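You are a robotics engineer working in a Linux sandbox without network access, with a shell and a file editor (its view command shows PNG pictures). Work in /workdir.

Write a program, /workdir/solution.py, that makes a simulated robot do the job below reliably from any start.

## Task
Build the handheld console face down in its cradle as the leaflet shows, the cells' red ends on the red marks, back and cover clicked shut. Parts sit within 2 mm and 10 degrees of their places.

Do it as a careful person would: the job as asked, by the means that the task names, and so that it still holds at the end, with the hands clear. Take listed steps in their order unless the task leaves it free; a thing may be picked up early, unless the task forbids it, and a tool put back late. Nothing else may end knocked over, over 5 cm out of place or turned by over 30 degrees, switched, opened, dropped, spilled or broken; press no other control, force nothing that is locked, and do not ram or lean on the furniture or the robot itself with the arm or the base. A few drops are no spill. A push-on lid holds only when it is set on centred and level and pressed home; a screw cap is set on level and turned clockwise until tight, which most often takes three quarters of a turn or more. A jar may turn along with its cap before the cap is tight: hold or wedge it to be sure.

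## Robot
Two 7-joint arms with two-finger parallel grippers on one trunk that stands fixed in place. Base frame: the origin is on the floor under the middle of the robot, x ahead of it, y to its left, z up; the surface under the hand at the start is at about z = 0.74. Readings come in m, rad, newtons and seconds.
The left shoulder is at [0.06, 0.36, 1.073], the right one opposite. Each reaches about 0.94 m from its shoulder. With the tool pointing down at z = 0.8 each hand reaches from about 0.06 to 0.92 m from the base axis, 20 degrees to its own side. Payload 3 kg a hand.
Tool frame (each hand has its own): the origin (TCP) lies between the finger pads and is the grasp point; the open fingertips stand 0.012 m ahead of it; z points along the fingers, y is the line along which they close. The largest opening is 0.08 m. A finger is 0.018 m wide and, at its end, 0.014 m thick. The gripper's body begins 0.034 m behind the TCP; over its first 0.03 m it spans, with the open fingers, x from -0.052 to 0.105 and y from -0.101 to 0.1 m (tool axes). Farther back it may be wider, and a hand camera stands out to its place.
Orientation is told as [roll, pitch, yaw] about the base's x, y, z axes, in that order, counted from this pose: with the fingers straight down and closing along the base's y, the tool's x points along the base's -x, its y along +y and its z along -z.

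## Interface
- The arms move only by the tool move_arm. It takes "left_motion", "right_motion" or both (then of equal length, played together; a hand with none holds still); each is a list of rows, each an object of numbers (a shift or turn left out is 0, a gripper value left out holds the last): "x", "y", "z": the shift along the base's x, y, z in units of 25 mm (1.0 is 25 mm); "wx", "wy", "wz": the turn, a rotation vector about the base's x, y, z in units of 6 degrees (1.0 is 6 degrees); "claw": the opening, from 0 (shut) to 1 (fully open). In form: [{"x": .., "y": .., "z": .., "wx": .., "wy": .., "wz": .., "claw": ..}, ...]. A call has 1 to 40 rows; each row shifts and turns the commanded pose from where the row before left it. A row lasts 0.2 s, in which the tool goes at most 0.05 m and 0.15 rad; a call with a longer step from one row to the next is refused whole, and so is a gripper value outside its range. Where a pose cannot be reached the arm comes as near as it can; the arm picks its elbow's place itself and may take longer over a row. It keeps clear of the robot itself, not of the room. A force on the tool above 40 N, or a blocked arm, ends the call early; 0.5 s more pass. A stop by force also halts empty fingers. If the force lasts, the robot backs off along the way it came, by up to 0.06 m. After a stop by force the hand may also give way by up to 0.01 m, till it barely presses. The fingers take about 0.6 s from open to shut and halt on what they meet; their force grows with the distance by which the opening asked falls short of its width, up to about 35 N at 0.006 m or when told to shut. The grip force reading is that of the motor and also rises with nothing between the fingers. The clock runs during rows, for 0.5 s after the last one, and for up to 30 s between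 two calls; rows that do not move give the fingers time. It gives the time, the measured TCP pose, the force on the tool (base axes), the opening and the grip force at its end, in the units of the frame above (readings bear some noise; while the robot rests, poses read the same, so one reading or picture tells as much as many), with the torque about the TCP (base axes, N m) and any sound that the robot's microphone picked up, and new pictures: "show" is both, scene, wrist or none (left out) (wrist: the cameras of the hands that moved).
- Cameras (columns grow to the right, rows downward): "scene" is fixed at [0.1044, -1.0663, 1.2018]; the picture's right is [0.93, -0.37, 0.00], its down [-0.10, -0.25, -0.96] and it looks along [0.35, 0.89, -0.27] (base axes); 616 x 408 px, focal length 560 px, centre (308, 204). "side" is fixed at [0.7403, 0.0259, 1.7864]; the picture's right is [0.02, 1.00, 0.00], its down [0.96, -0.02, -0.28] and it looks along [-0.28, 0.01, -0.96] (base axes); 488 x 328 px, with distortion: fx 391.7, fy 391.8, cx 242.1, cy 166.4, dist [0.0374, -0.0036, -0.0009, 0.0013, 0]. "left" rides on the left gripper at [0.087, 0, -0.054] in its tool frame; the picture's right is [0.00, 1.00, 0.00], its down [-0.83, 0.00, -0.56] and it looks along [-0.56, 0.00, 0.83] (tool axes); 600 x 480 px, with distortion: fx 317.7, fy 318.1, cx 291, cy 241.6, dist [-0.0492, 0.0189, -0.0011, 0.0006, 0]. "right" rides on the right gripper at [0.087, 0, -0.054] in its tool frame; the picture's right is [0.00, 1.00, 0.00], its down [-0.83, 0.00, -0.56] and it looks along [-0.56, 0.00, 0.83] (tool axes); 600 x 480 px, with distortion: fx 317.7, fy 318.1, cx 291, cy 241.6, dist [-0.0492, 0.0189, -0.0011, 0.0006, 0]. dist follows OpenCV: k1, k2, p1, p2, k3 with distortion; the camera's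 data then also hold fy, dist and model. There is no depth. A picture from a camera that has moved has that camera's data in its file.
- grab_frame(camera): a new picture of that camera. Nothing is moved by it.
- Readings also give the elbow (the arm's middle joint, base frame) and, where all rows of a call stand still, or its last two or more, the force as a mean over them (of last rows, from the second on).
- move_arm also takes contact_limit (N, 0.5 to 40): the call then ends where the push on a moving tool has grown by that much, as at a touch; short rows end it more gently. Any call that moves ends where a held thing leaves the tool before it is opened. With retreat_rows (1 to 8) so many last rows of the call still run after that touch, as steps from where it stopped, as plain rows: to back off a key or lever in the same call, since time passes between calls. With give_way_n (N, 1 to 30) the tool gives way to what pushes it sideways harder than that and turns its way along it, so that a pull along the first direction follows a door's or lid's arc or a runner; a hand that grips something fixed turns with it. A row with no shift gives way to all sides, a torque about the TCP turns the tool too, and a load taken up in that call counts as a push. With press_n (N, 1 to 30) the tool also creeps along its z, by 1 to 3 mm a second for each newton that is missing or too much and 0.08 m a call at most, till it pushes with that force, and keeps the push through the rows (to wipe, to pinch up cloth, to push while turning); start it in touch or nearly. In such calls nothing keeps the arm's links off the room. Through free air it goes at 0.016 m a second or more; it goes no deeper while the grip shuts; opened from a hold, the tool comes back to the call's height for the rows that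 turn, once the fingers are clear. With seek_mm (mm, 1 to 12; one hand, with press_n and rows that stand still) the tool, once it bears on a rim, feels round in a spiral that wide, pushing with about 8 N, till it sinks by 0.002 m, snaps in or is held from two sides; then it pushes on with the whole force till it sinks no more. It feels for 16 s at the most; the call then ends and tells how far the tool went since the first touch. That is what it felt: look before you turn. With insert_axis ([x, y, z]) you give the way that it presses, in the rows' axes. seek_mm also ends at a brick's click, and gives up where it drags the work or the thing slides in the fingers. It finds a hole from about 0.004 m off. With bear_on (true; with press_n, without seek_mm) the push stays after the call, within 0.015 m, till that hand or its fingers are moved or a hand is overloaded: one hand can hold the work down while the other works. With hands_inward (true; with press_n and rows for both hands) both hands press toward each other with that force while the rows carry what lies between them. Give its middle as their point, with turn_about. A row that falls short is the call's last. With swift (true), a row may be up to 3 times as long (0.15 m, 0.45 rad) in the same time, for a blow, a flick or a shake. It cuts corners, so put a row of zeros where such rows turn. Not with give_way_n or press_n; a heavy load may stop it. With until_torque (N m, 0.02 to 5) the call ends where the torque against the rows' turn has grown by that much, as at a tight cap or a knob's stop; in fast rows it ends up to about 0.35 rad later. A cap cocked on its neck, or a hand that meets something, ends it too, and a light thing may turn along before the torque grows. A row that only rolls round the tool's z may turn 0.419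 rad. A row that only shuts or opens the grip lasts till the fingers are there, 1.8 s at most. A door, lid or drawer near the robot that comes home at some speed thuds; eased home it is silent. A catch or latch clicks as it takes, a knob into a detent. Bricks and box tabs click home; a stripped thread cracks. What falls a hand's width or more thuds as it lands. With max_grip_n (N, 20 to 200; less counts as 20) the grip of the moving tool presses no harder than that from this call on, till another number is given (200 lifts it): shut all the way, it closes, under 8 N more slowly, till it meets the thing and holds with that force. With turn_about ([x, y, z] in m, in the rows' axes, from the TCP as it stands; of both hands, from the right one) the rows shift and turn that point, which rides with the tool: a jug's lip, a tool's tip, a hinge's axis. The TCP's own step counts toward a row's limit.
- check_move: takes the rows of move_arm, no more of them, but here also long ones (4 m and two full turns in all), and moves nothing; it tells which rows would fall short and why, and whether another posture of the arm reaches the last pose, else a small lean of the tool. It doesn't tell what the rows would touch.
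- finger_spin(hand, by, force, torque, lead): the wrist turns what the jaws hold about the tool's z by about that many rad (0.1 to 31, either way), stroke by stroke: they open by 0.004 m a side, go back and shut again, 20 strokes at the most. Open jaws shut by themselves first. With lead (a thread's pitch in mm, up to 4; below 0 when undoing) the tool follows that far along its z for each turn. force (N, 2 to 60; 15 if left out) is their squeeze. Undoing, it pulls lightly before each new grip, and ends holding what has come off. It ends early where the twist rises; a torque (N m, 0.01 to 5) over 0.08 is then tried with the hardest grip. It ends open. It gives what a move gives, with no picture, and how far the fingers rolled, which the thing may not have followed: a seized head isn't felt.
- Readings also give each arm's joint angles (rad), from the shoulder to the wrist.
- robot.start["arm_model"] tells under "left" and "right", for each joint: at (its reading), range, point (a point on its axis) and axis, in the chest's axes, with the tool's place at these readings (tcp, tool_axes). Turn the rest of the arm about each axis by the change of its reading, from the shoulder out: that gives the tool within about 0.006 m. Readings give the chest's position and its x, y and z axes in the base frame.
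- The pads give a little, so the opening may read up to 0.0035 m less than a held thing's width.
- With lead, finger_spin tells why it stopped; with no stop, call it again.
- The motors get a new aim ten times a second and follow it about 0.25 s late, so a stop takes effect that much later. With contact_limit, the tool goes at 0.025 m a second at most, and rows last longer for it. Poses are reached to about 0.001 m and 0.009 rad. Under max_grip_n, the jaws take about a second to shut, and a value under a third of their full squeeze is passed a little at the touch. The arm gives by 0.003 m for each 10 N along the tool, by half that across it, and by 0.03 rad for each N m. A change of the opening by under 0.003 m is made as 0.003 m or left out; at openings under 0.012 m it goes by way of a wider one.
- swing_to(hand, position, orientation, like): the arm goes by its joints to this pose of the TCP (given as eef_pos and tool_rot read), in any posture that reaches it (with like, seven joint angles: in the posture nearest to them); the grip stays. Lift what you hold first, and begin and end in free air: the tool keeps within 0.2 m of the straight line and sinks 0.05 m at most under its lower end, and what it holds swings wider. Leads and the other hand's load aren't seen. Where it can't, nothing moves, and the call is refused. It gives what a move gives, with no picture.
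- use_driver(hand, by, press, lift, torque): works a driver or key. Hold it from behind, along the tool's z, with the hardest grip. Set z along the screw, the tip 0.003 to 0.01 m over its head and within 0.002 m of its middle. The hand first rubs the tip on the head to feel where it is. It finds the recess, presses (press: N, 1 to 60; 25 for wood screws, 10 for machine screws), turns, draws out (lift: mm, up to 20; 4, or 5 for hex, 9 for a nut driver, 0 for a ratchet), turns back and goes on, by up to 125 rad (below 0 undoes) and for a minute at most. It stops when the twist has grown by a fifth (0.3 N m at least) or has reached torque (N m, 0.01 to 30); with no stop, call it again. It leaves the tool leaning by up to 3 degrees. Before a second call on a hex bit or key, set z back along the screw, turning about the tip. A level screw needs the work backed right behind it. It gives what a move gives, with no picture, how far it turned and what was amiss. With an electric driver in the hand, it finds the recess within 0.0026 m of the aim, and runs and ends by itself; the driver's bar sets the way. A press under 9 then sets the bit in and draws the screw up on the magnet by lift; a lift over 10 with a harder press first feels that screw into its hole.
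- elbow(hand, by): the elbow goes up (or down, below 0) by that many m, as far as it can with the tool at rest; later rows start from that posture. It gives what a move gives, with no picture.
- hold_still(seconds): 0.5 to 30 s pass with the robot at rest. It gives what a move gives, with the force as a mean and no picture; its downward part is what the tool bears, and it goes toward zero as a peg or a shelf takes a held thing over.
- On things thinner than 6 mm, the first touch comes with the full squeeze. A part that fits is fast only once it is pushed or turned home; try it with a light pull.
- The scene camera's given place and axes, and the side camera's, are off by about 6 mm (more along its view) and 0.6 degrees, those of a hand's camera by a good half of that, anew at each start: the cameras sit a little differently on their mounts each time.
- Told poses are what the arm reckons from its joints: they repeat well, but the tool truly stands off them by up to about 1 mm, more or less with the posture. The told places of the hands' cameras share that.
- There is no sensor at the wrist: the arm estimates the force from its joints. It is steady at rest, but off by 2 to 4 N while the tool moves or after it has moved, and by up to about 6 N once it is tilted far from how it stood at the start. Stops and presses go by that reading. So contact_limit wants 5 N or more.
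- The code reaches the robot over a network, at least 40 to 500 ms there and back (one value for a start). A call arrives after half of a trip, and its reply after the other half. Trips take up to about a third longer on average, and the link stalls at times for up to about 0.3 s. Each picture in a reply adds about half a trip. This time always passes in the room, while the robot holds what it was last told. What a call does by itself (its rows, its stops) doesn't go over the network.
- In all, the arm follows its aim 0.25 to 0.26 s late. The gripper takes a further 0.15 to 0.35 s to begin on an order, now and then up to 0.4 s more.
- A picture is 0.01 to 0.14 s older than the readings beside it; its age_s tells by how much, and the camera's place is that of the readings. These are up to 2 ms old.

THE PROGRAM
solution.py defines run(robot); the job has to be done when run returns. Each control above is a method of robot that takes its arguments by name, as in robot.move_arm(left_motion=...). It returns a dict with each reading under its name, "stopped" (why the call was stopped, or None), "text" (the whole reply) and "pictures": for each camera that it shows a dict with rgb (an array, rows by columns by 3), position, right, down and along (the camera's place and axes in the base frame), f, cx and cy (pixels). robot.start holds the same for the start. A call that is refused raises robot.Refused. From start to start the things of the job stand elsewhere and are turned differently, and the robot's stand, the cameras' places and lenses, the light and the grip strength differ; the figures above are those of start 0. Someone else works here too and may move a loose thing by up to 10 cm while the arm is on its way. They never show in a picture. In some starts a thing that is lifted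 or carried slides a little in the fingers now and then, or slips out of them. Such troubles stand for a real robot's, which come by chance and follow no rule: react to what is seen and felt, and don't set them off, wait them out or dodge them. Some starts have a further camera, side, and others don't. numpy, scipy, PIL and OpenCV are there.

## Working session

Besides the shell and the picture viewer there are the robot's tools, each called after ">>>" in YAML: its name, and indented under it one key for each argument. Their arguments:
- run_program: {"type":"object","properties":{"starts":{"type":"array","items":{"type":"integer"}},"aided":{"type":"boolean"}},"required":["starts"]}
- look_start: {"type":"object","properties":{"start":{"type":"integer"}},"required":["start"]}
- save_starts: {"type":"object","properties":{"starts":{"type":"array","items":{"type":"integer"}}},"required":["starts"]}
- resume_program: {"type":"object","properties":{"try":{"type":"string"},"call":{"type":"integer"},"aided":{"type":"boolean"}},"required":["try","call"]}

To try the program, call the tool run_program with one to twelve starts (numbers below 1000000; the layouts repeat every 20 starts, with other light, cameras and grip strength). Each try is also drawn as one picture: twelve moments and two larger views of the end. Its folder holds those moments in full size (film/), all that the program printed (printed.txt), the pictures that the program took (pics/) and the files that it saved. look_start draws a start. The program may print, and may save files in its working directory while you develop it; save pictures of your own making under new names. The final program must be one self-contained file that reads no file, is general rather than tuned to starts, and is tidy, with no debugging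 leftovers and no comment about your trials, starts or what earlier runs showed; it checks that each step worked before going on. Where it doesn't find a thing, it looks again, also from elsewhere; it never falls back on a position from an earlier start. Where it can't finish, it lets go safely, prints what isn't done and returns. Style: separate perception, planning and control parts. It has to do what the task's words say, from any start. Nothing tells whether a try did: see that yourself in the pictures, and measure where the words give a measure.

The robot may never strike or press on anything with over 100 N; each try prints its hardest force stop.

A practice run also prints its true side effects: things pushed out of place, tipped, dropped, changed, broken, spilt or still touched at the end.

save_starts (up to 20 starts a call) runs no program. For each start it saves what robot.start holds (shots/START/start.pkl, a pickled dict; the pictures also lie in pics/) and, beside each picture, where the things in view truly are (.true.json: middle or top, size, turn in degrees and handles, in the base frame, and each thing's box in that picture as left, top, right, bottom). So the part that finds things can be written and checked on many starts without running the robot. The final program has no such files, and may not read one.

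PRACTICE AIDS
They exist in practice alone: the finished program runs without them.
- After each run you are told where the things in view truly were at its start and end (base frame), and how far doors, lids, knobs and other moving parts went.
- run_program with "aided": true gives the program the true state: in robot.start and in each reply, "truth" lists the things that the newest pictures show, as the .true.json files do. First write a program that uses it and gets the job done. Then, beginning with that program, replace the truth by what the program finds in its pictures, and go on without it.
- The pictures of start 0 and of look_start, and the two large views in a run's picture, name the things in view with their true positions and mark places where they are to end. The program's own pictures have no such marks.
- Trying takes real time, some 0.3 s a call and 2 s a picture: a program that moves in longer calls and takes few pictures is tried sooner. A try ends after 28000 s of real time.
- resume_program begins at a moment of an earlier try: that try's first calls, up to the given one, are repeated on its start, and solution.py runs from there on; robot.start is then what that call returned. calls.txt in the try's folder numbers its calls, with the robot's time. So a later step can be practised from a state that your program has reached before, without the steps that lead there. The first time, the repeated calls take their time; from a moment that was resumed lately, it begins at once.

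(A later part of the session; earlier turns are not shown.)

```bash
cd /workdir && ls && wc -l src/*.py && cat tools/mk.sh tools/build.py && cat exp/j1.py && cat src/dev_kit.py
```

```text
data
exp
pics
runs
shots
solution.py
src
start0
tools
view
   215 src/a_geom.py
   161 src/b_models.py
    27 src/c_hand.py
   226 src/d_vision.py
    51 src/dev_kit.py
   134 src/dev_view.py
   332 src/e_find.py
   286 src/f_plan.py
   152 src/g_control.py
   174 src/h_scout.py
   186 src/i_job.py
  1944 total
#!/bin/bash
# mk.sh [run_dir k [upto [exp]]]: dev build, whole or resumed at part k
cd /workdir
if [ -n "$1" ]; then
 d=$(ls -d runs/$1* | tail -1); echo "RESUME='/workdir/$d/state$2.pkl'; UPTO=${3:-15}" > exp/cfg.py
 python3 - <<P
import pickle
t=pickle.load(open('$d/state$2.pkl','rb'))['t']
print('$d',[l.strip() for l in open('$d/calls.txt') if abs(float(l.split()[1])-t)<0.15])
P
else echo "RESUME=None; UPTO=15" > exp/cfg.py; fi
python3 tools/build.py exp/cfg.py exp/j1.py $4
import sys,glob,re,os
# build.py [experiment.py]: joins src/[a-z]_*.py (and an experiment) into solution.py; without one, #dev lines are dropped
os.chdir('/workdir')
files=sorted(glob.glob('src/[a-z]_*.py'))
dev=len(sys.argv)>1
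if dev: files+=['src/dev_kit.py']+sys.argv[1:]
out=[]
for f in files:
    t=re.sub(r'^from ([a-z]_\w+|dev_kit) import \*\n','',open(f).read(),flags=re.M)
    if not dev: t=re.sub(r'^.*#dev\n','',t,flags=re.M)
    out.append(t.strip('\n'))
open('solution.py','w').write('\n\n\n'.join(out)+'\n')
compile(open('solution.py').read(),'solution.py','exec')
print('built',sum(o.count('\n')+3 for o in out),'lines')
def save_state(sc,k):
    pickle.dump(dict(k=k,t=DEV['t'],arms={s:(a.mount,a.offset,a.mat_colour) for s,a in sc.crew.arms.items()},side=sc.crew.arm.side,shell=sc.bench.shell,boxes=[(x.pose,x.half) for x in sc.bench.boxes],
        emptied=sc.emptied,overview=[dict(pack(v),rgb=cv2.imencode('.png',v.rgb)[1],mount=inverse(v.hand)@v.pose,mat=v.mat_colour) for v in sc.overview]),open('state%d.pkl'%k,'wb'))
def load_state(sc,f,parts):
    D=pickle.load(open(f,'rb'))
    for s,(m,o,c) in D['arms'].items(): a=sc.crew.arms[s]; a.mount,a.mat_colour=m,c; a.correct(o)
    sc.crew.arm=sc.crew.arms[D['side']]; sc.bench.shell=D['shell']; sc.bench.boxes=[Solid(p,h) for p,h in D['boxes']]; sc.bench.seated=parts[:D['k']]; sc.emptied=D['emptied']
    sc.overview=[unpack(dict(v,rgb=cv2.imdecode(v['rgb'],1)),v['mount'],v['mat']) for v in D['overview']]
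def run(robot):
    import traceback
    crew=Crew(robot,TABLE_HEIGHT); sc=Scout(crew); bench=DEV['bench']=crew.bench; parts=kit()
    try:
        if RESUME: load_state(sc,RESUME,parts)
        else:
            sc.get_bearings()
            keep('leaflet',views=[crew.view_from(looking(carry(bench.shell,(260,0,210)),270,0,-12))])
            sc.survey()
        for k in range(len(bench.seated),UPTO):
            log(parts[k].name.upper()); save_state(sc,k)
            if not Fitter(sc,parts[k]).install(): log('GAVE UP'); break
            bench.seated.append(parts[k])
        crew.use('left' if crew.arm.side=='right' else 'right')
    except Exception: log(traceback.format_exc())
    dump(); print(len(bench.seated),'parts, t',DEV['t'],'setbacks',sum('SETBACK' in l for l in DEV['log']))
from i_job import *
import pickle
np.set_printoptions(precision=2,suppress=True,linewidth=170)
def tw(a,b): return (twist_between(a,b)*[1,1,1,57.3,57.3,57.3]).round(2)
def said(r): return [l for l in r['text'].split('\n') if not any(l.startswith(p) for p in('left','right','chest','t:'))]
def rep(arm,tag,origin=np.zeros(3)):
    print(tag,'t',arm.reply['t'],(arm.pose[:3,3]-origin).round(2),'F',arm.force.round(1),'w %.2f'%arm.opening,arm.reply[arm.side+'_gripper_force'],arm.reply['stopped'] or '',said(arm.reply) or '')
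def truth(robot,name): return [t for t in robot.start['truth'] if t['name']==name]
def draw(view,items,P=None,half=None,size=400,gamma=0.65,blockers=()):
    if P is None: k=size/600; M=np.array([[k,0,0],[0,k,0.]]); sh=(size,int(size*.8))
    else:
        P=np.array(P,float); uv=view.project(P); d=(P-view.eye)@view.pose[:3,2]; k=size/(2*half*view.focal[0]/d); M=np.array([[k,0,size/2-k*uv[0]],[0,k,size/2-k*uv[1]]]); sh=(size,size)
    im=cv2.warpAffine(view.rgb[:,:,::-1].copy(),M,sh,flags=cv2.INTER_CUBIC); im=np.clip(255*(im/230.)**gamma,0,255).astype(np.uint8)
    for shape,pose in items:
        p,t=view.edges_of(shape,pose,blockers); q=view.project(carry(pose,p))@M[:,:2].T+M[:,2]
        for u in q: cv2.circle(im,tuple(int(round(a*8)) for a in u),5,(255,0,255),-1,cv2.LINE_AA,3)
    return im
def label(im,text):
    cv2.putText(im,str(text),(3,14),0,0.45,(255,255,255),3); cv2.putText(im,str(text),(3,14),0,0.45,(0,0,200),1); return im
def grid(ims,cols,name):
    h=max(i.shape[0] for i in ims); w=max(i.shape[1] for i in ims)
    M=np.zeros(((len(ims)+cols-1)//cols*h,cols*w,3),np.uint8)
    for k,i in enumerate(ims): M[k//cols*h:k//cols*h+i.shape[0],k%cols*w:k%cols*w+i.shape[1]]=i
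    cv2.imwrite(name if '.' in name else '/workdir/view/'+name+'.png',M)
def pack(v): return dict(rgb=v.rgb,hand=v.hand,opening=v.opening,f=v.focal[0],fy=v.focal[1],cx=v.centre[0],cy=v.centre[1],dist=v.distortion)
def unpack(d,mount=LENS,mat=None): return View(d,d['hand'],d['opening'],mount,mat)

TINT=dict(mat=(200,170,140),table=(90,130,0),grey=(128,128,128),teal=(255,255,0),blue=(255,0,0),purple=(200,0,160),red=(0,0,255),yellow=(0,220,240),tan=(110,160,200),orange=(0,120,255),green=(0,255,0),black=(0,0,0),white=(255,255,255))
def tinted(v):
    import copy; w=copy.copy(v); w.rgb=np.array([TINT[c][::-1] for c in COLOURS],np.uint8)[v.labels]; return w


DEV=dict(log=[],keep=[],calls=0,truth=[],t=0,start=None)
def log(*a):
    s='%6.1f '%DEV['t']+' '.join(str(x.round(2) if isinstance(x,np.ndarray) else x) for x in a); DEV['log'].append(s)
    open('log.txt','a').write(s+'\n')
def heard(arm,reply):
    DEV['t']=reply['t']; DEV['arm']=arm
    if 'truth' in reply: DEV['truth']=reply['truth']
    extra=[l for l in said(reply) if l.strip() and not l.startswith(('truth','pictures'))] if 'text' in reply and reply is not arm.robot.start else []
    if 'heard' in reply.get('text',''): log('     keys',[k for k in reply if not k.startswith(('left','right','chest'))],reply.get('heard'))
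    if extra: log('     >>',' | '.join(extra)[:260])
def keep(tag,views=(),**k):
    DEV['keep'].append(dict(k,tag=tag,t=DEV['t'],views=[dict(pack(v),rgb=cv2.imencode('.png',v.rgb)[1],mount=inverse(v.hand)@v.pose,mat=v.mat_colour) for v in views],truth=DEV['truth'],bench=DEV.get('bench') and (DEV['bench'].shell,[p.name for p in DEV['bench'].seated],[(b.pose,b.half) for b in DEV['bench'].boxes])))
TRUE_NAME=dict(blue='round key',red='round key',cross='cross key',left='shoulder key',right='shoulder key',start='start key strip',loudspeaker='loudspeaker',screen='screen module',teal='rubber pad',purple='rubber pad',circuit='circuit board',back='back shell',near='penlight cell',far='penlight cell',cover='cell cover')
def off_truth(part,pose):
    c=carry(pose,part.middle); T=[t for t in DEV['truth'] if t['name']==TRUE_NAME[part.name.split()[0]]]
    if not T: return ''
    t=min(T,key=lambda t:np.linalg.norm(1000*np.array(t['centre'])-c))
    return 'TRUE %s tilt %s'%((1000*np.array(t['centre'])-c).round(1),t.get('tilt'))
def dump(): pickle.dump(DEV['keep'],open('keep.pkl','wb'))
```

```bash
cd /workdir && cat src/a_geom.py src/b_models.py src/c_hand.py
```

```text
from collections import namedtuple
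from copy import copy
from functools import cached_property, lru_cache
from itertools import islice, product

import cv2
import numpy as np
from scipy.spatial import ConvexHull
from scipy.spatial.transform import Rotation

# ======================================================================
# Geometry. Lengths are in mm, angles in degrees, poses are 4 x 4 matrices.
# ======================================================================

EX, EY, EZ = np.eye(3)


def unit(v):
    return v / np.linalg.norm(v, axis=-1, keepdims=True)


def frame(position=(0, 0, 0), axes=np.eye(3)):
    pose = np.eye(4)
    pose[:3, :3], pose[:3, 3] = axes, position
    return pose


def turn(axis, degrees):
    return frame(axes=Rotation.from_rotvec(np.radians(degrees) * np.asarray(axis, float)).as_matrix())


def level(x, y, z, yaw=0.0):
    return frame((x, y, z)) @ turn(EZ, yaw)


def inverse(pose):
    return frame(-pose[:3, :3].T @ pose[:3, 3], pose[:3, :3].T)


def carry(pose, points):
    return np.asarray(points, float) @ pose[:3, :3].T + pose[:3, 3]


def shifted(pose, by):
    return frame(pose[:3, 3] + by, pose[:3, :3])


def nudged(pose, twist):
    """The pose shifted by twist[:3] and turned about its own origin by twist[3:] (rad)."""
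    return frame(pose[:3, 3] + twist[:3], Rotation.from_rotvec(twist[3:]).as_matrix() @ pose[:3, :3])


def twist_between(a, b):
    return np.r_[b[:3, 3] - a[:3, 3], Rotation.from_matrix(b[:3, :3] @ a[:3, :3].T).as_rotvec()]


def gap_between(a, b):
    """Distance and angle from one pose to another."""
    twist = twist_between(a, b)
    return np.linalg.norm(twist[:3]), np.degrees(np.linalg.norm(twist[3:]))


def yaw_of(pose):
    return np.degrees(np.arctan2(pose[1, 0] - pose[0, 1], pose[0, 0] + pose[1, 1]))


def tilt_of(pose):
    return np.degrees(np.arccos(np.clip(pose[2, 2], -1, 1)))


def wrap(degrees):
    return (degrees + 180) % 360 - 180


class Solid:
    """A box, or a cylinder round its z. Its role is 'body', 'hole' or 'print'."""

    def __init__(self, pose, half, is_round=False, role='body'):
        self.pose, self.half, self.is_round, self.role = pose, np.array(half, float), is_round, role

    def moved(self, pose):
        return Solid(pose @ self.pose, self.half, self.is_round, self.role)

    def distance(self, points):
        """Signed distance of points from the surface, below zero inside."""
        p = (points - self.pose[:3, 3]) @ self.pose[:3, :3]
        if self.is_round:
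            q = np.stack([np.hypot(p[..., 0], p[..., 1]) - self.half[0], abs(p[..., 2]) - self.half[2]], -1)
        else:
            q = abs(p) - self.half
        return np.linalg.norm(np.maximum(q, 0), axis=-1) + np.minimum(q.max(-1), 0)

    def pierce(self, starts, rays, margin):
        """How far along each ray it enters and leaves the solid, grown by the margin."""
        starts = (starts - self.pose[:3, 3]) @ self.pose[:3, :3]
        rays = rays @ self.pose[:3, :3] + 1e-7
        half = self.half + margin
        a, b = (-half - starts) / rays, (half - starts) / rays
        enter, leave = np.minimum(a, b).max(-1), np.maximum(a, b).min(-1)
        if self.is_round:
            starts, rays = starts[..., :2], rays[..., :2]
            square = (rays ** 2).sum(-1)
            middle = -(rays * starts).sum(-1) / square
            root = np.sqrt(np.maximum(middle ** 2 - ((starts ** 2).sum(-1) - half[0] ** 2) / square, 0))
            enter, leave = np.maximum(enter, middle - root), np.minimum(leave, middle + root)
        return enter, leave

    def hides(self, points, eye, margin=-0.08):
        """Which of the points have this solid between themselves and the eye."""
        enter, leave = self.pierce(eye, points - eye, margin)
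        return (enter < leave) & (enter < 1) & (leave > 0)

    def edges(self, step):
        """Points along the edges, each with the normals of the two faces that meet there."""
        rows = []
        ends = (-1, 1) if self.role == 'body' else (1,)
        if self.is_round:
            count = max(12, int(2 * np.pi * self.half[0] / step))
            angle = np.arange(count) * 2 * np.pi / count
            out = np.c_[np.cos(angle), np.sin(angle), 0 * angle]
            for s in ends:
                rows.append(np.stack([out * self.half[0] + s * self.half[2] * EZ, out, 0 * out + s * EZ], 1))
        else:
            axes = np.eye(3)
            for i, j, k in ((0, 1, 2), (1, 0, 2), (2, 0, 1))[:3 if self.role == 'body' else 2]:
                count = max(1, int(round(2 * self.half[i] / step)))
                line = ((np.arange(count) + 0.5) * 2 / count - 1)[:, None] * self.half[i] * axes[i]
                for sj in (-1, 1):
                    for sk in ends if k == 2 else (-1, 1):
                        a, b = sj * axes[j], sk * axes[k]
                        rows.append(np.stack([line + (a + b) * self.half, 0 * line + a, 0 * line + b], 1))
        rows = np.concatenate(rows) @ self.pose[:3, :3].T
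        return rows[:, 0] + self.pose[:3, 3], rows[:, 1], rows[:, 2]

    def limbs(self, eye, step):
        """The two outline lines of a cylinder's side, as points and tangents."""
        e = (eye - self.pose[:3, 3]) @ self.pose[:3, :3]
        spread = np.arccos(min(1.0, self.half[0] / max(np.hypot(e[0], e[1]), 1e-6)))
        count = max(1, int(round(2 * self.half[2] / step)))
        line = ((np.arange(count) + 0.5) * 2 / count - 1)[:, None] * self.half[2] * EZ
        angles = np.arctan2(e[1], e[0]) + np.array([-spread, spread])
        points = np.concatenate([line + self.half[0] * np.array([np.cos(a), np.sin(a), 0]) for a in angles])
        return carry(self.pose, points), np.tile(self.pose[:3, 2], (len(points), 1))

    def skin(self, step):
        """Points spread over the surface."""
        grid = np.stack(np.meshgrid(*[np.linspace(-h, h, int(2 * h / step) + 2) for h in self.half]), -1)
        points = grid.reshape(-1, 3)
        points = points[(abs(points) > self.half - 1e-6).any(1)]
        if self.is_round:
            points[:, :2] *= (abs(points[:, :2]).max(1) / (np.hypot(*points[:, :2].T) + 1e-9))[:, None]
        return carry(self.pose, points)


def box(x, y, z, role='body'):
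    """A box from its ranges; a single number r stands for (-r, r)."""
    low, high = np.array([sorted(r) if np.ndim(r) else (-r, r) for r in (x, y, z)], float).T
    return Solid(frame((low + high) / 2), (high - low) / 2, role=role)


def disc(x, y, radius, z, role='body'):
    return Solid(frame((x, y, (z[0] + z[1]) / 2)), (radius, radius, abs(z[1] - z[0]) / 2), True, role)


def rounded_block(x, y, height, radius):
    """The solids of a block whose upper and upright edges are rounded."""
    x, y, z = x - radius, y - radius, height - radius
    solids = [box(x + radius, y, (0, z)), box(x, y + radius, (0, z)), box(x, y, (0, height))]
    for s in (-1, 1):
        solids += [disc(s * x, -z, radius, (-y, y)).moved(turn(EX, -90)), disc(-z, s * y, radius, (-x, x)).moved(turn(EY, 90)),
                   disc(s * x, y, radius, (0, z)), disc(s * x, -y, radius, (0, z))]
    return solids


class Shape:
    """A rigid thing made of solids, with the points on its edges that a camera can follow."""

    def __init__(self, solids, step=1.0):
        self.solids, self.step = solids, step
        self.bodies = [s for s in solids if s.role == 'body']
        points, tangents = [], []
        for solid in solids:
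            p, a, b = solid.edges(step)
            filled = sum(self.contains(p + 0.1 * (i * a + j * b)).astype(int) for i in (-1, 1) for j in (-1, 1))
            real = filled == 2 if solid.role == 'print' else filled % 2 == 1
            points.append(p[real])
            tangents.append(np.cross(a, b)[real])
        self.points, self.tangents = np.concatenate(points), np.concatenate(tangents)
        self.skin = np.concatenate([s.skin(2 * step) for s in self.bodies])
        self.hull = self.skin[ConvexHull(self.skin).vertices]
        self.radius = np.linalg.norm(self.hull - (self.hull.min(0) + self.hull.max(0)) / 2, axis=1).max()

    def contains(self, points):
        inside = np.any([s.distance(points) < 0 for s in self.bodies], 0)
        for solid in self.solids:
            if solid.role == 'hole':
                inside &= solid.distance(points) > 0
        return inside

    def placed(self, pose):
        return [s.moved(pose) for s in self.bodies]

    def squeezed(self, direction, share):
        """The shape with a share of its size along one of its axes."""
        scale = 1 - (1 - share) * np.round(direction) ** 2
        return Shape([Solid(frame(s.pose[:3, 3] * scale), s.half * (1 if s.is_round else scale), s.is_round, s.role)
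                      for s in self.solids], self.step)

    def seen_edges(self, eye):
        """The edge points and tangents that an eye (in the shape's axes) sees."""
        limbs = [s.limbs(eye, self.step) for s in self.bodies if s.is_round]
        points = np.concatenate([self.points] + [p for p, _ in limbs])
        tangents = np.concatenate([self.tangents] + [t for _, t in limbs])
        seen = ~np.any([s.hides(points, eye) for s in self.bodies], 0)
        return points[seen], tangents[seen]
from a_geom import *

# ======================================================================
# The kit and its bench. Each part is drawn as it lies in the finished console,
# with its origin in the middle of its underside; x points to the shoulder keys.
# Seats and fixtures are told from the middle of the front shell's underside.
# ======================================================================

SIDES = (-1, 1)
TABLE, BOARD = -20.0, -6.0
PROJECT_BOARD = box((-185, 125), 360, (TABLE, BOARD))
LEAFLET = box((0, 200), 210, (0, 330)).moved(frame((124, 0, TABLE)) @ turn(EY, 30.3))
BEYOND_TABLE = box((-3000, -248), 3000, (TABLE, TABLE + 1))
CRADLE = ([box((40.5 * s, 51.3 * s), 14, (BOARD, 8.6)) for s in SIDES]
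          + [box(14, (80.8 * s, 91.3 * s), (BOARD, 8.6)) for s in SIDES])
FIXTURES = [box(1500, 1500, (TABLE - 20, TABLE)), PROJECT_BOARD, LEAFLET] + CRADLE


def front_shell_solids():
    solids = [box(40, 80, (0, 2.5)), box((-12, 28), 29, (0, 2.5), 'print'),
              box((-40, -37.5), 80, (0, 13.5)), box((37.5, 40), 40.5, (0, 13.5)),
              box((-12, 20), (-70, -38), (0, 6)), box((-10.5, 19.5), (38, 70), (0, 6)), box((-33, -21), 17, (0, 6)),
              box((-7.9, 15.9), (-58.4, -49.6), (-1, 6), 'hole'), box((-0.4, 8.4), (-65.9, -42.1), (-1, 6), 'hole'),
              disc(-2, 46, 5.3, (-1, 6), 'hole'), disc(11, 62, 5.3, (-1, 6), 'hole'),
              disc(-24.5, 55, 11.5, (0, 6)), disc(-24.5, 55, 9.4, (2.5, 6), 'hole')]
    for s in SIDES:
        solids += [box(40, (77.5 * s, 80 * s), (0, 13.5)), box((37.5, 40), (67.5 * s, 80 * s), (0, 13.5)),
                   box((-29.9, -24.1), (3.1 * s, 12.9 * s), (-1, 6), 'hole'), disc(25.6, 70 * s, 2.55, (0, 13.5)),
                   box((-12, 28), (31.4 * s, 33.3 * s), (0, 6)), box((-16.4, -14.4), (20 * s, 30 * s), (0, 6)),
                   box((30.4, 32.5), (20 * s, 30 * s), (0, 6)), box((31.3, 33.5), (44 * s, 64 * s), (0, 8)),
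                   box((34.3, 36.9), (20 * s, 34 * s), (0, 16.8)), box((-36.9, -34.3), (20 * s, 34 * s), (0, 16.8)),
                   box(8, (74.3 * s, 76.9 * s), (0, 16.8))]
    for y in (30, -60):
        solids += [disc(-25, y, 4, (0, 13.5)), disc(-25, y, 2, (0, 20))]
    for x, y in ((-6.5, 64), (15.5, 44), (-8.5, -41.5), (16.5, -66.5)):
        solids += [disc(x, y, 2.7, (0, 8.2)), disc(x, y, 1.5, (0, 12.6))]
    return solids


FRONT_SHELL = Shape(front_shell_solids(), 1.5)
SHELL_OUTLINE = Shape(FRONT_SHELL.solids[:3] + [box(40, (77.5 * s, 80 * s), (0, 13.5)) for s in SIDES], 2)


def back_shell_solids():
    solids = rounded_block(40, 80, 12, 3.2) + [box((25.2, 34.8), 29.8, (0, 12), 'print'), box(1, 22, (0, 18.5))]
    for s in SIDES:
        solids += [box(18.8, (27.2 * s, 29 * s), (0, 22)), box((-4 * s, -14 * s), (12 * s, 24 * s), (0, 12), 'print')]
        solids += [box((17 * t, 18.8 * t), (10 * s, 29 * s), (0, 22)) for t in SIDES]
    return solids


def pad_solids(holes, domes):
    return ([box(16.5, 17, (0, 2))] + [disc(x, y, 1.9, (-1, 2), 'hole') for x, y in holes]
            + [disc(x, y, 3.3, (0, 4)) for x, y in domes] + [disc(x, y, 1.9, (0, 4), 'print') for x, y in domes])


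class Hold:
    """Two opposite faces of a part that the fingers can pinch.

    The faces lie `width` apart round `middle`; `half` is their half length and half height. The angles are those of
    the closing line from the part's y; without any, it runs along the part's z. The fingertips overlap the faces by
    `bites` (least, most). A soft sheet is only squeezed a little, and the fingertips may graze what it lies on.
    """

    def __init__(self, width, middle, half, angles, bites, slides=(0,), soft=False):
        self.width, self.half, self.slides = width, np.array(half), slides
        self.soft = soft
        self.closing, self.graze = (width - 2.5, 1.6) if soft else (0.0, 0.0)
        self.from_above = angles is not None
        self.angles = [angle + flip for angle in (angles if self.from_above else [0]) for flip in (0, 180)]
        self.base = frame(middle) @ turn(EX, 0 if self.from_above else 90)
        self.bite, self.extra = bites[0], bites[1] - bites[0]


class Part:
    """A part of the kit. `ways` are its turns that look and fit alike; `colours` tells the least share of each.

    One that clicks `lodges` so high over its seat till it is pushed, at its middle, where it is `crown` high.
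    """

    def __init__(self, name, colours, solids, seat, ways, holds, marks=(), lodges=0.0, crown=0.0):
        self.name, self.colours, self.seat, self.ways, self.holds, self.marks = name, colours, seat, ways, holds, marks
        self.lodges, self.crown = lodges, crown
        self.shape = Shape(solids, 0.8 if max(s.half.max() for s in solids) < 20 else 1.5)
        low, high = self.shape.hull.min(0), self.shape.hull.max(0)
        self.size = np.r_[high[:2] - low[:2], high[2]]
        self.middle = self.size[2] / 2 * EZ
        self.skin = np.r_[self.shape.skin, self.shape.hull[self.shape.hull[:, 2] < low[2] + 0.01] * (1, 1, 0)]
        self.steadiness = 1.0 if self.size[:2].min() > 30 else 0.1

    def angle_between(self, a, b):
        """The least turn from one lie of the part to another."""
        likeness = np.einsum('ij,wij->w', a[:3, :3], b[:3, :3] @ self.ways[:, :3, :3]).max()
        return np.degrees(np.arccos(min(1.0, (likeness - 1) / 2)))

    def upright(self, pose):
        """The same lie of the part, told in the way that leans least."""
        return max((pose @ way for way in self.ways), key=lambda p: round(p[2, 2], 6))


def turns(count, axis=EZ, height=0.0):
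    return np.array([frame(height * EZ) @ turn(axis, 360 * k / count) @ frame(-height * EZ) for k in range(count)])


ROUND = turns(24)
ALL_ANGLES = np.arange(0, 180, 7.5)


def kit():
    """The parts in the leaflet's order. The small ones are drawn without the chamfer at their foot."""
    key = [disc(0, 0, 6.55, (8.2, 10)), disc(0, 0, 4.4, (0.5, 8.2))]
    cross = [disc(0, 0, 14, (8, 10)), box(11.3, 3.85, (1.2, 8)), box(3.85, 11.3, (1.2, 8))]
    shoulder = [box((-4.5, -1.7), 15.35, (1, 10)), box((-1.7, 4.5), 13, (1, 10)),
                box((-2.2, -1.2), 13, (-5, -1), 'print').moved(turn(EX, 180))]
    strip = [box(4.55, 16.05, (8.7, 10)), box(2.5, (3.45, 12.5), (1, 8.7)), box(2.5, (-12.5, -3.45), (1, 8.7))]
    speaker = [disc(0, 0, 9, (0.5, 3)), disc(0, 0, 6.9, (3, 8))]
    screen = [box(22.1, 31.1, (0.4, 5.5)), box((5.1, 22.1), 11, (0, 5.5), 'print')]
    teal = pad_solids([(-11, 10), (11, -10)], [(6.5, 8), (-6.5, -8)])
    purple = pad_solids([(-12.5, 12.5), (12.5, -12.5)], [(8, 0), (-8, 0), (0, 8), (0, -8)])
    circuit = [box(31, 72, (0, 1.6)), box((5.4, 18.9), 27.8, (0, 8.6)),
               disc(-25, 30, 2.4, (-1, 1.6), 'hole'), disc(-25, -60, 2.4, (-1, 1.6), 'hole')]
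    cell = [s.moved(frame((0, 0, 7)) @ turn(EX, -90))
            for s in (disc(0, 0, 6.8, (-25, 23.8)), disc(0, 0, 2.5, (23.8, 25)), disc(0, 0, 6.8, (-25, 11), 'print'))]

    dark, yellow, banded = dict(black=0.3, grey=0), dict(yellow=0.3, orange=0), dict(black=0.3, red=0.06, grey=0)
    red_end = [('red', (0, 17, 7))]
    by_flange = [Hold(13, (0, 0, 9), (1, 1), ALL_ANGLES, (2.4, 6)), Hold(10, (0, 0, 5), (3.5, 3.5), None, (3, 6))]
    by_sides = [Hold(9, (0, 0, 5), (13, 5), [90], (3, 6)), Hold(31, (-3, 0, 5), (1.5, 5), [0], (4, 8)),
                Hold(26, (1.4, 0, 5), (3.1, 5), [0], (3, 5)), Hold(10, (0, 0, 5), (4.5, 13), None, (3.5, 7))]
    by_edges = [Hold(33, (0, 0, 1), (17, 1), [90], (2.4, 3.2), (0, -4, 4, -8, 8), soft=True),
                Hold(34, (0, 0, 1), (16.5, 1), [0], (2.4, 3.2), (0, -4, 4, -8, 8), soft=True)]
    by_ends = [Hold(50, (0, 0, 7), (2.5, 2.5), [0], (4, 5.5))]
    return [
        Part('blue key', dict(blue=0.3), key, level(-2, 46, -2), ROUND, by_flange),
        Part('red key', dict(red=0.3), key, level(11, 62, -2), ROUND, by_flange),
        Part('cross key', dark, cross, level(4, -54, -2), turns(4),
             [Hold(28, (0, 0, 9), (1, 1), ALL_ANGLES, (2.4, 6)), Hold(10, (0, 0, 5), (7, 7), None, (6, 10))]),
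        Part('left shoulder key', dark, shoulder, level(38.5, 54, 2.7), turns(1), by_sides),
        Part('right shoulder key', dark, shoulder, level(38.5, -54, 2.7), turns(1), by_sides),
        Part('start key strip', dict(white=0.3, grey=0), strip, level(-27, 0, -2.5), turns(2),
             [Hold(9, (0, 0, 9.25), (16, 0.75), [90], (2.4, 6)),
              Hold(32, (0, 0, 9.25), (4.5, 0.75), [0], (2.4, 6), (0, -5, 5)),
              Hold(10, (0, 0, 5), (2.5, 12.5), None, (3, 5))]),
        Part('loudspeaker', dict(black=0.1, grey=0, white=0), speaker, level(-24.5, 55, 3.3), ROUND,
             [Hold(13.8, (0, 0, 5.5), (1, 2.5), ALL_ANGLES, (2.4, 4.2)),
              Hold(18, (0, 0, 1.5), (1, 1.5), ALL_ANGLES, (2.2, 8)), Hold(8, (0, 0, 4), (5.5, 5.5), None, (4, 8))]),
        Part('screen', dict(orange=0.04, tan=0, grey=0, white=0), screen, level(8, 0, 3.3), turns(1),
             [Hold(62, (0, 0, 2.75), (22, 2.75), [0], (2.6, 4.5), (0, -4.5, 4.5)),
              Hold(44, (0, 0, 2.75), (31, 2.75), [90], (2.6, 4.5))]),
        Part('teal pad', dict(teal=0.3), teal, level(4.5, 54, 8.2), turns(2), by_edges),
        Part('purple pad', dict(purple=0.3), purple, level(4, -54, 8.2), turns(2), by_edges),
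        Part('circuit board', dict(green=0.3), circuit, level(0, 0, 13.5), turns(1),
             [Hold(13.5, (12.15, 0, 5.1), (27.8, 3.5), [90], (4, 6)),
              Hold(55.6, (12.15, 0, 5.1), (6.75, 3.5), [0], (4, 6))]),
        Part('back shell', yellow, back_shell_solids(), level(0, 0, 14.3), turns(1),
             [Hold(58, (0, 0, 17), (18, 5), [0], (6.5, 8.5))], lodges=1.2, crown=18.7),
        Part('near cell', banded, cell, level(-9, 0, 26.3), turns(72, EY, 7), by_ends, red_end, lodges=5.6, crown=14),
        Part('far cell', banded, cell, level(9, 0, 26.3, 180), turns(72, EY, 7), by_ends, red_end, lodges=5.6, crown=14),
        Part('cover', yellow, rounded_block(22, 32, 18, 2.5), level(0, 0, 26.1), turns(2),
             [Hold(44, (0, 0, 9), (32, 9), [90], (10, 13)), Hold(64, (0, 0, 9), (22, 9), [0], (10, 13))],
             lodges=1.2, crown=18)]
from b_models import *

# ======================================================================
# The hand, in the tool's axes.
# ======================================================================

DOWN = np.diag([-1.0, 1.0, -1.0, 1.0])
TIP = 12.2
FINGER_HALF, FINGER_THICK, FULL_OPENING = 8.75, 14.5, 80.0
LENS = frame((87, 0, -54)) @ turn(EY, -34.2) @ turn(EZ, 90)
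PALM = [box(32, 101, (-100, -34)), box((-52, -32), 13, (-80, -40)), box((32, 99), 25, (-85, -47)),
        box((32, 108), 25, (-85, -62)), disc(0, 0, 65, (-160, -100)), disc(0, 0, 110, (-260, -175))]


def hand_pose(position, yaw=0.0, pitch=0.0):
    """Fingers down; at no yaw the camera is on the robot's side, and pitch raises it."""
    return frame(position) @ turn(EZ, yaw) @ turn(EY, pitch) @ DOWN


def fingertips(inner, outer=None):
    """The room that the fingertips take while they go from one opening to another."""
    outer = inner if outer is None else outer
    return [box(FINGER_HALF, (s * inner / 2, s * (outer / 2 + FINGER_THICK)), (-5.6, TIP)) for s in SIDES]


def shanks(opening):
    return [box(10.5, (s * (opening / 2 + 8), s * (opening / 2 + 27)), (-34, -5.6)) for s in SIDES]
```

```bash
cd /workdir && cat src/d_vision.py
```

```text
from c_hand import *

# ======================================================================
# Perception: fitting a shape's edges to pictures.
# ======================================================================

FAINT = 0.06


def sample(image, pixels, method=cv2.INTER_LINEAR):
    """The image's values at an array of pixel places, rows by columns by 2."""
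    return cv2.remap(image, np.float32(pixels), None, method)


# The rays on which materials lie in log(R/G), log(B/G), with the board's mat as the origin.
PALETTE = dict(mat=[(-0.05, 0), (0.01, 0)], table=[(-0.25, -0.1), (-0.5, -0.14), (-2.5, -0.19)],
               grey=[(0.13, -0.06), (0.2, -0.13)], teal=[(-0.65, -0.07), (-2.5, -0.05)],
               blue=[(-0.02, 0.3), (-0.2, 0.5), (-1, 0.8)], purple=[(0.36, 0.25), (0.9, 1.1)],
               red=[(0.6, -0.1), (2.5, -0.35)], yellow=[(0.37, -0.68), (0.55, -2.5)], tan=[(0.33, -0.3), (0.44, -0.52)],
               orange=[(0.56, -0.45), (0.8, -1.4)], green=[(-0.08, -0.27), (-1.3, -0.9)])
COLOURS = list(PALETTE) + ['black', 'white']


@lru_cache(maxsize=None)
def palette_chart():
    """The nearest material for each chroma, in steps of 0.01 from -2.5."""
    chart = np.zeros((len(PALETTE), 501, 501), np.uint8)
    for layer, ray in zip(chart, PALETTE.values()):
        cv2.polylines(layer, [np.int32(np.rint(np.array(ray) * 100 + 250))], False, 1)
    return np.argmin([cv2.distanceTransform(1 - layer, cv2.DIST_L2, 5) for layer in chart], 0).astype(np.uint8)


def share(labels, colours):
    return np.isin(labels, [COLOURS.index(name) for name in colours]).mean()


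class View:
    """A picture from a hand's camera, with the hand as it stood."""

    def __init__(self, picture, hand, opening, mount, mat_colour):
        self.rgb, self.mat_colour = np.asarray(picture['rgb']), mat_colour
        self.smooth = cv2.GaussianBlur(self.rgb.astype(np.float32), (0, 0), 0.7)
        self.hand, self.opening, self.pose = hand, opening, hand @ mount
        self.focal = np.array([picture['f'], picture.get('fy', picture['f'])])
        self.centre = np.array([picture['cx'], picture['cy']])
        self.distortion = np.array(picture.get('dist', np.zeros(5)), float)

    @property
    def eye(self):
        return self.pose[:3, 3]

    @property
    def fingers(self):
        return [s.moved(self.hand) for s in fingertips(self.opening) + shanks(self.opening)]

    def project(self, points):
        p = (points - self.eye) @ self.pose[:3, :3]
        flat = np.clip(p[..., :2] / np.maximum(p[..., 2:], 1.0), -2, 2)
        x, y = flat[..., 0], flat[..., 1]
        k1, k2, p1, p2, k3 = self.distortion
        r = x * x + y * y
        bent = [x * k + 2 * p1 * x * y + p2 * (r + 2 * x * x), y * k + 2 * p2 * x * y + p1 * (r + 2 * y * y)]
        return np.stack(bent, -1) * self.focal + self.centre

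    def rays(self, pixels):
        flat = (np.atleast_2d(pixels) - self.centre) / self.focal
        flat = cv2.undistortPoints(flat[:, None], np.eye(3), self.distortion)[:, 0]
        return unit(np.c_[flat, np.ones(len(flat))] @ self.pose[:3, :3].T)

    def on_level(self, pixels, z):
        rays = self.rays(pixels)
        return self.eye + rays * ((z - self.eye[2]) / np.minimum(rays[:, 2:], -0.05))

    def shows(self, pixels, margin=3):
        return ((pixels > margin) & (pixels < np.array(self.rgb.shape[1::-1]) - 1 - margin)).all(-1)

    def edges_of(self, shape, pose, blockers=()):
        """The shape's edge points and tangents (its own axes) that nothing hides from this camera."""
        points, tangents = shape.seen_edges(carry(inverse(pose), self.eye))
        placed = carry(pose, points)
        seen = self.shows(self.project(placed))
        for solid, margin in [(s, 0.3) for s in self.fingers] + [(s, -0.05) for s in blockers]:
            seen &= ~solid.hides(placed, self.eye, margin)
        return points[seen], tangents[seen]

    @cached_property
    def ray_grid(self):
        """The rays of every third pixel."""
        rows, columns = np.mgrid[1:self.rgb.shape[0]:3, 1:self.rgb.shape[1]:3]
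        return self.rays(np.c_[columns.ravel(), rows.ravel()]).reshape(*rows.shape, 3)

    def covered(self, solids, margin, floor):
        """The pixels on which these solids, grown by the margin, lie in front of a floor at this height."""
        ends = self.eye + self.ray_grid * ((floor - self.eye[2]) / np.minimum(self.ray_grid[..., 2:], -0.05))
        mask = np.any([solid.hides(ends, self.eye, margin) for solid in solids], 0)
        return cv2.resize(np.float32(mask), self.rgb.shape[1::-1]) > 0.5

    @cached_property
    def labels(self):
        """Each pixel's place in COLOURS. Black and white are told by the light on the bench round about."""
        image = (cv2.GaussianBlur(self.smooth, (0, 0), 0.7) + 2) / self.mat_colour
        a, b = (np.clip(np.rint(np.log(image[..., k] / image[..., 1]) * 100 + 250), 0, 500).astype(int) for k in (0, 2))
        labels = palette_chart()[b, a]
        mat, table, grey = (labels == COLOURS.index(name) for name in ('mat', 'table', 'grey'))
        light, bench = image[..., 1] / np.where(table, 0.7, 1).astype(np.float32), np.float32(mat | table)
        shade = light / (cv2.blur(light * bench, (75, 75)) + 0.01) * (cv2.blur(bench, (75, 75)) + 0.01)
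        labels[(mat | table) & (shade < 0.5) | grey & (shade < 0.72)] = COLOURS.index('black')
        labels[grey & (shade > 1.02)] = COLOURS.index('white')
        return labels

    def coloured(self, colours):
        return np.isin(self.labels, [COLOURS.index(name) for name in colours])

    @cached_property
    def ridges(self):
        """The picture's edges as ridges of one height and width, each with its direction as a doubled angle."""
        image = cv2.GaussianBlur(self.smooth, (0, 0), 0.5)
        scale = 1 / (image.mean(2, keepdims=True) + 25)
        gy, gx = (np.gradient(image, axis=k) * scale for k in (0, 1))
        doubled = np.stack([(gx * gx - gy * gy).sum(2), (2 * gx * gy).sum(2)], -1)
        power, angle = np.linalg.norm(doubled, axis=2), np.arctan2(doubled[..., 1], doubled[..., 0]) / 2
        across, places = np.stack([np.cos(angle), np.sin(angle)], -1), np.indices(power.shape)[::-1].transpose(1, 2, 0)
        crest = (power >= sample(power, places + across)) & (power > sample(power, places - across))
        return 2.2 * cv2.GaussianBlur(doubled * (crest / (power + FAINT ** 2))[..., None].astype(np.float32), (0, 0), 0.9)

    def support(self, points, tangents):
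        """How well an edge in the picture bears out each edge point (poses by points), from about 0 to 1."""
        pixels = self.project(points)
        x, y = np.moveaxis(unit(self.project(points + 0.1 * tangents) - pixels + 1e-12), -1, 0)
        return (sample(self.ridges, pixels) * np.stack([y * y - x * x, -2 * x * y], -1)).sum(-1)

    def find_edges(self, points, tangents, reach):
        """Looks across each edge point for the picture's edge, up to reach pixels away.

        Gives its offset in pixels, its weight, and the pixels by which the point crosses the edge per mm.
        """
        pixels = self.project(points)
        along = unit(self.project(points + 0.1 * tangents) - pixels + 1e-12)
        across = np.c_[-along[:, 1], along[:, 0]]
        steps = np.arange(-reach - 1, reach + 1.01, 0.5)
        line = pixels[:, None] + steps[:, None] * across[:, None]
        profile = np.mean([sample(self.smooth, line + k * along[:, None], cv2.INTER_CUBIC) for k in (-1, 0, 1)], 0)
        slope = np.linalg.norm(profile[:, 2:] - profile[:, :-2], axis=2) / (profile.mean((1, 2))[:, None] + 25)
        before, here, after, steps = slope[:, :-2], slope[:, 1:-1], slope[:, 2:], steps[2:-2]
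        score = ((here >= before) & (here > after)) * np.sqrt(abs(here)) * np.exp(-0.5 * (steps / (0.6 * reach)) ** 2)
        best = np.arange(len(points)), score.argmax(1)
        before, here, after = before[best], here[best], after[best]
        offset = steps[best[1]] + 0.25 * np.clip((before - after) / np.minimum(before - 2 * here + after, -1e-6), -1, 1)
        found = (score[best] > 0) & self.shows(pixels, reach + 2)
        weight = found * here ** 2 / (here ** 2 + FAINT ** 2) / (1 + (offset / (0.3 * reach)) ** 2) ** 2
        gradient = np.stack([((self.project(points + 0.05 * e) - pixels) * across).sum(1) / 0.05 for e in np.eye(3)], 1)
        return offset, weight, gradient


def stiffness(spread, axes=np.eye(3)):
    """The weight of a belief in a pose, from its spread in mm and degrees along the given axes."""
    both = np.kron(np.eye(2), axes)
    return both @ np.diag((np.array(spread, float) * np.repeat([1, np.pi / 180], 3)) ** -2) @ both.T


def supports(views, shape, poses, blockers=()):
    """How well the pictures' edges bear out each of some poses that lie close together."""
    poses = np.array(poses)
    found = [np.zeros((len(poses), 1))]
    for view in views:
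        points, tangents = view.edges_of(shape, poses[len(poses) // 2], blockers)
        if len(points):
            axes = poses[:, :3, :3].transpose(0, 2, 1)
            found.append(view.support(points @ axes + poses[:, None, :3, 3], tangents @ axes))
    return np.concatenate(found, 1).mean(1)


def scan(views, shape, pose, directions, reach, step, blockers=()):
    """The best of the poses that are shifted from this one along the directions, and its support."""
    run = np.arange(-int(reach / step), int(reach / step) + 1) * step
    poses = [shifted(pose, np.dot(amounts, directions)) for amounts in product(run, repeat=len(directions))]
    scores = supports(views, shape, poses, blockers)
    return poses[scores.argmax()], scores.max()


def fit(views, shape, pose, belief, reaches=(4, 3, 2, 2), blockers=(), believed=None):
    """The pose near the given one at which the shape's edges lie on the pictures', and its support."""
    believed = pose if believed is None else believed
    for turn_number, reach in enumerate(reaches):
        if turn_number % 2 == 0:
            edges = [(view, *view.edges_of(shape, pose, blockers)) for view in views]
        normal, pull = belief.copy(), belief @ twist_between(pose, believed)
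        for view, points, tangents in edges:
            if len(points):
                points = carry(pose, points)
                offset, weight, gradient = view.find_edges(points, tangents @ pose[:3, :3].T, reach)
                rows = np.c_[gradient, np.cross(points - pose[:3, 3], gradient)]
                normal += rows.T @ (rows * weight[:, None])
                pull += rows.T @ (weight * offset)
        pose = nudged(pose, np.linalg.solve(normal, pull))
    return pose, supports(views, shape, [pose], blockers)[0]


def calibrate(views, shape, pose, mount, reaches, height_spread=30.0):
    """Fits the level shape's pose and the camera's mount together; each view may be off a little by itself."""
    slop = np.array([twist_between(view.hand @ mount, view.pose) for view in views])
    for reach in reaches:
        normal = np.zeros((12 + slop.size,) * 2)
        pull = np.zeros(len(normal))
        normal[:6, :6] = stiffness((30, 30, height_spread, 0.002, 0.002, 30))
        normal[6:12, 6:12] = stiffness((5, 5, 5, 1, 1, 1))
        normal[12:, 12:] = np.kron(np.eye(len(views)), stiffness((0.15, 0.15, 0.15, 0.02, 0.02, 0.02)))
        pull[12:] = -normal[12:, 12:] @ slop.ravel()
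        for i, view in enumerate(views):
            view.pose = nudged(view.hand @ mount, slop[i])
            points, tangents = view.edges_of(shape, pose)
            points = carry(pose, points)
            offset, weight, gradient = view.find_edges(points, tangents @ pose[:3, :3].T, reach)
            by_camera = -np.c_[gradient, np.cross(points - view.eye, gradient)]
            rows = np.zeros((len(points), len(normal)))
            rows[:, :6] = np.c_[gradient, np.cross(points - pose[:3, 3], gradient)]
            rows[:, 6:12] = by_camera @ np.kron(np.eye(2), view.hand[:3, :3])
            rows[:, 12 + 6 * i:18 + 6 * i] = by_camera
            normal += 0.3 * rows.T @ (rows * weight[:, None])
            pull += 0.3 * rows.T @ (weight * offset)
        change = np.linalg.solve(normal, pull)
        pose, mount, slop = nudged(pose, change[:6]), nudged(mount, change[6:12]), slop + change[12:].reshape(-1, 6)
    for view in views:
        view.pose = view.hand @ mount
    return pose, mount
```

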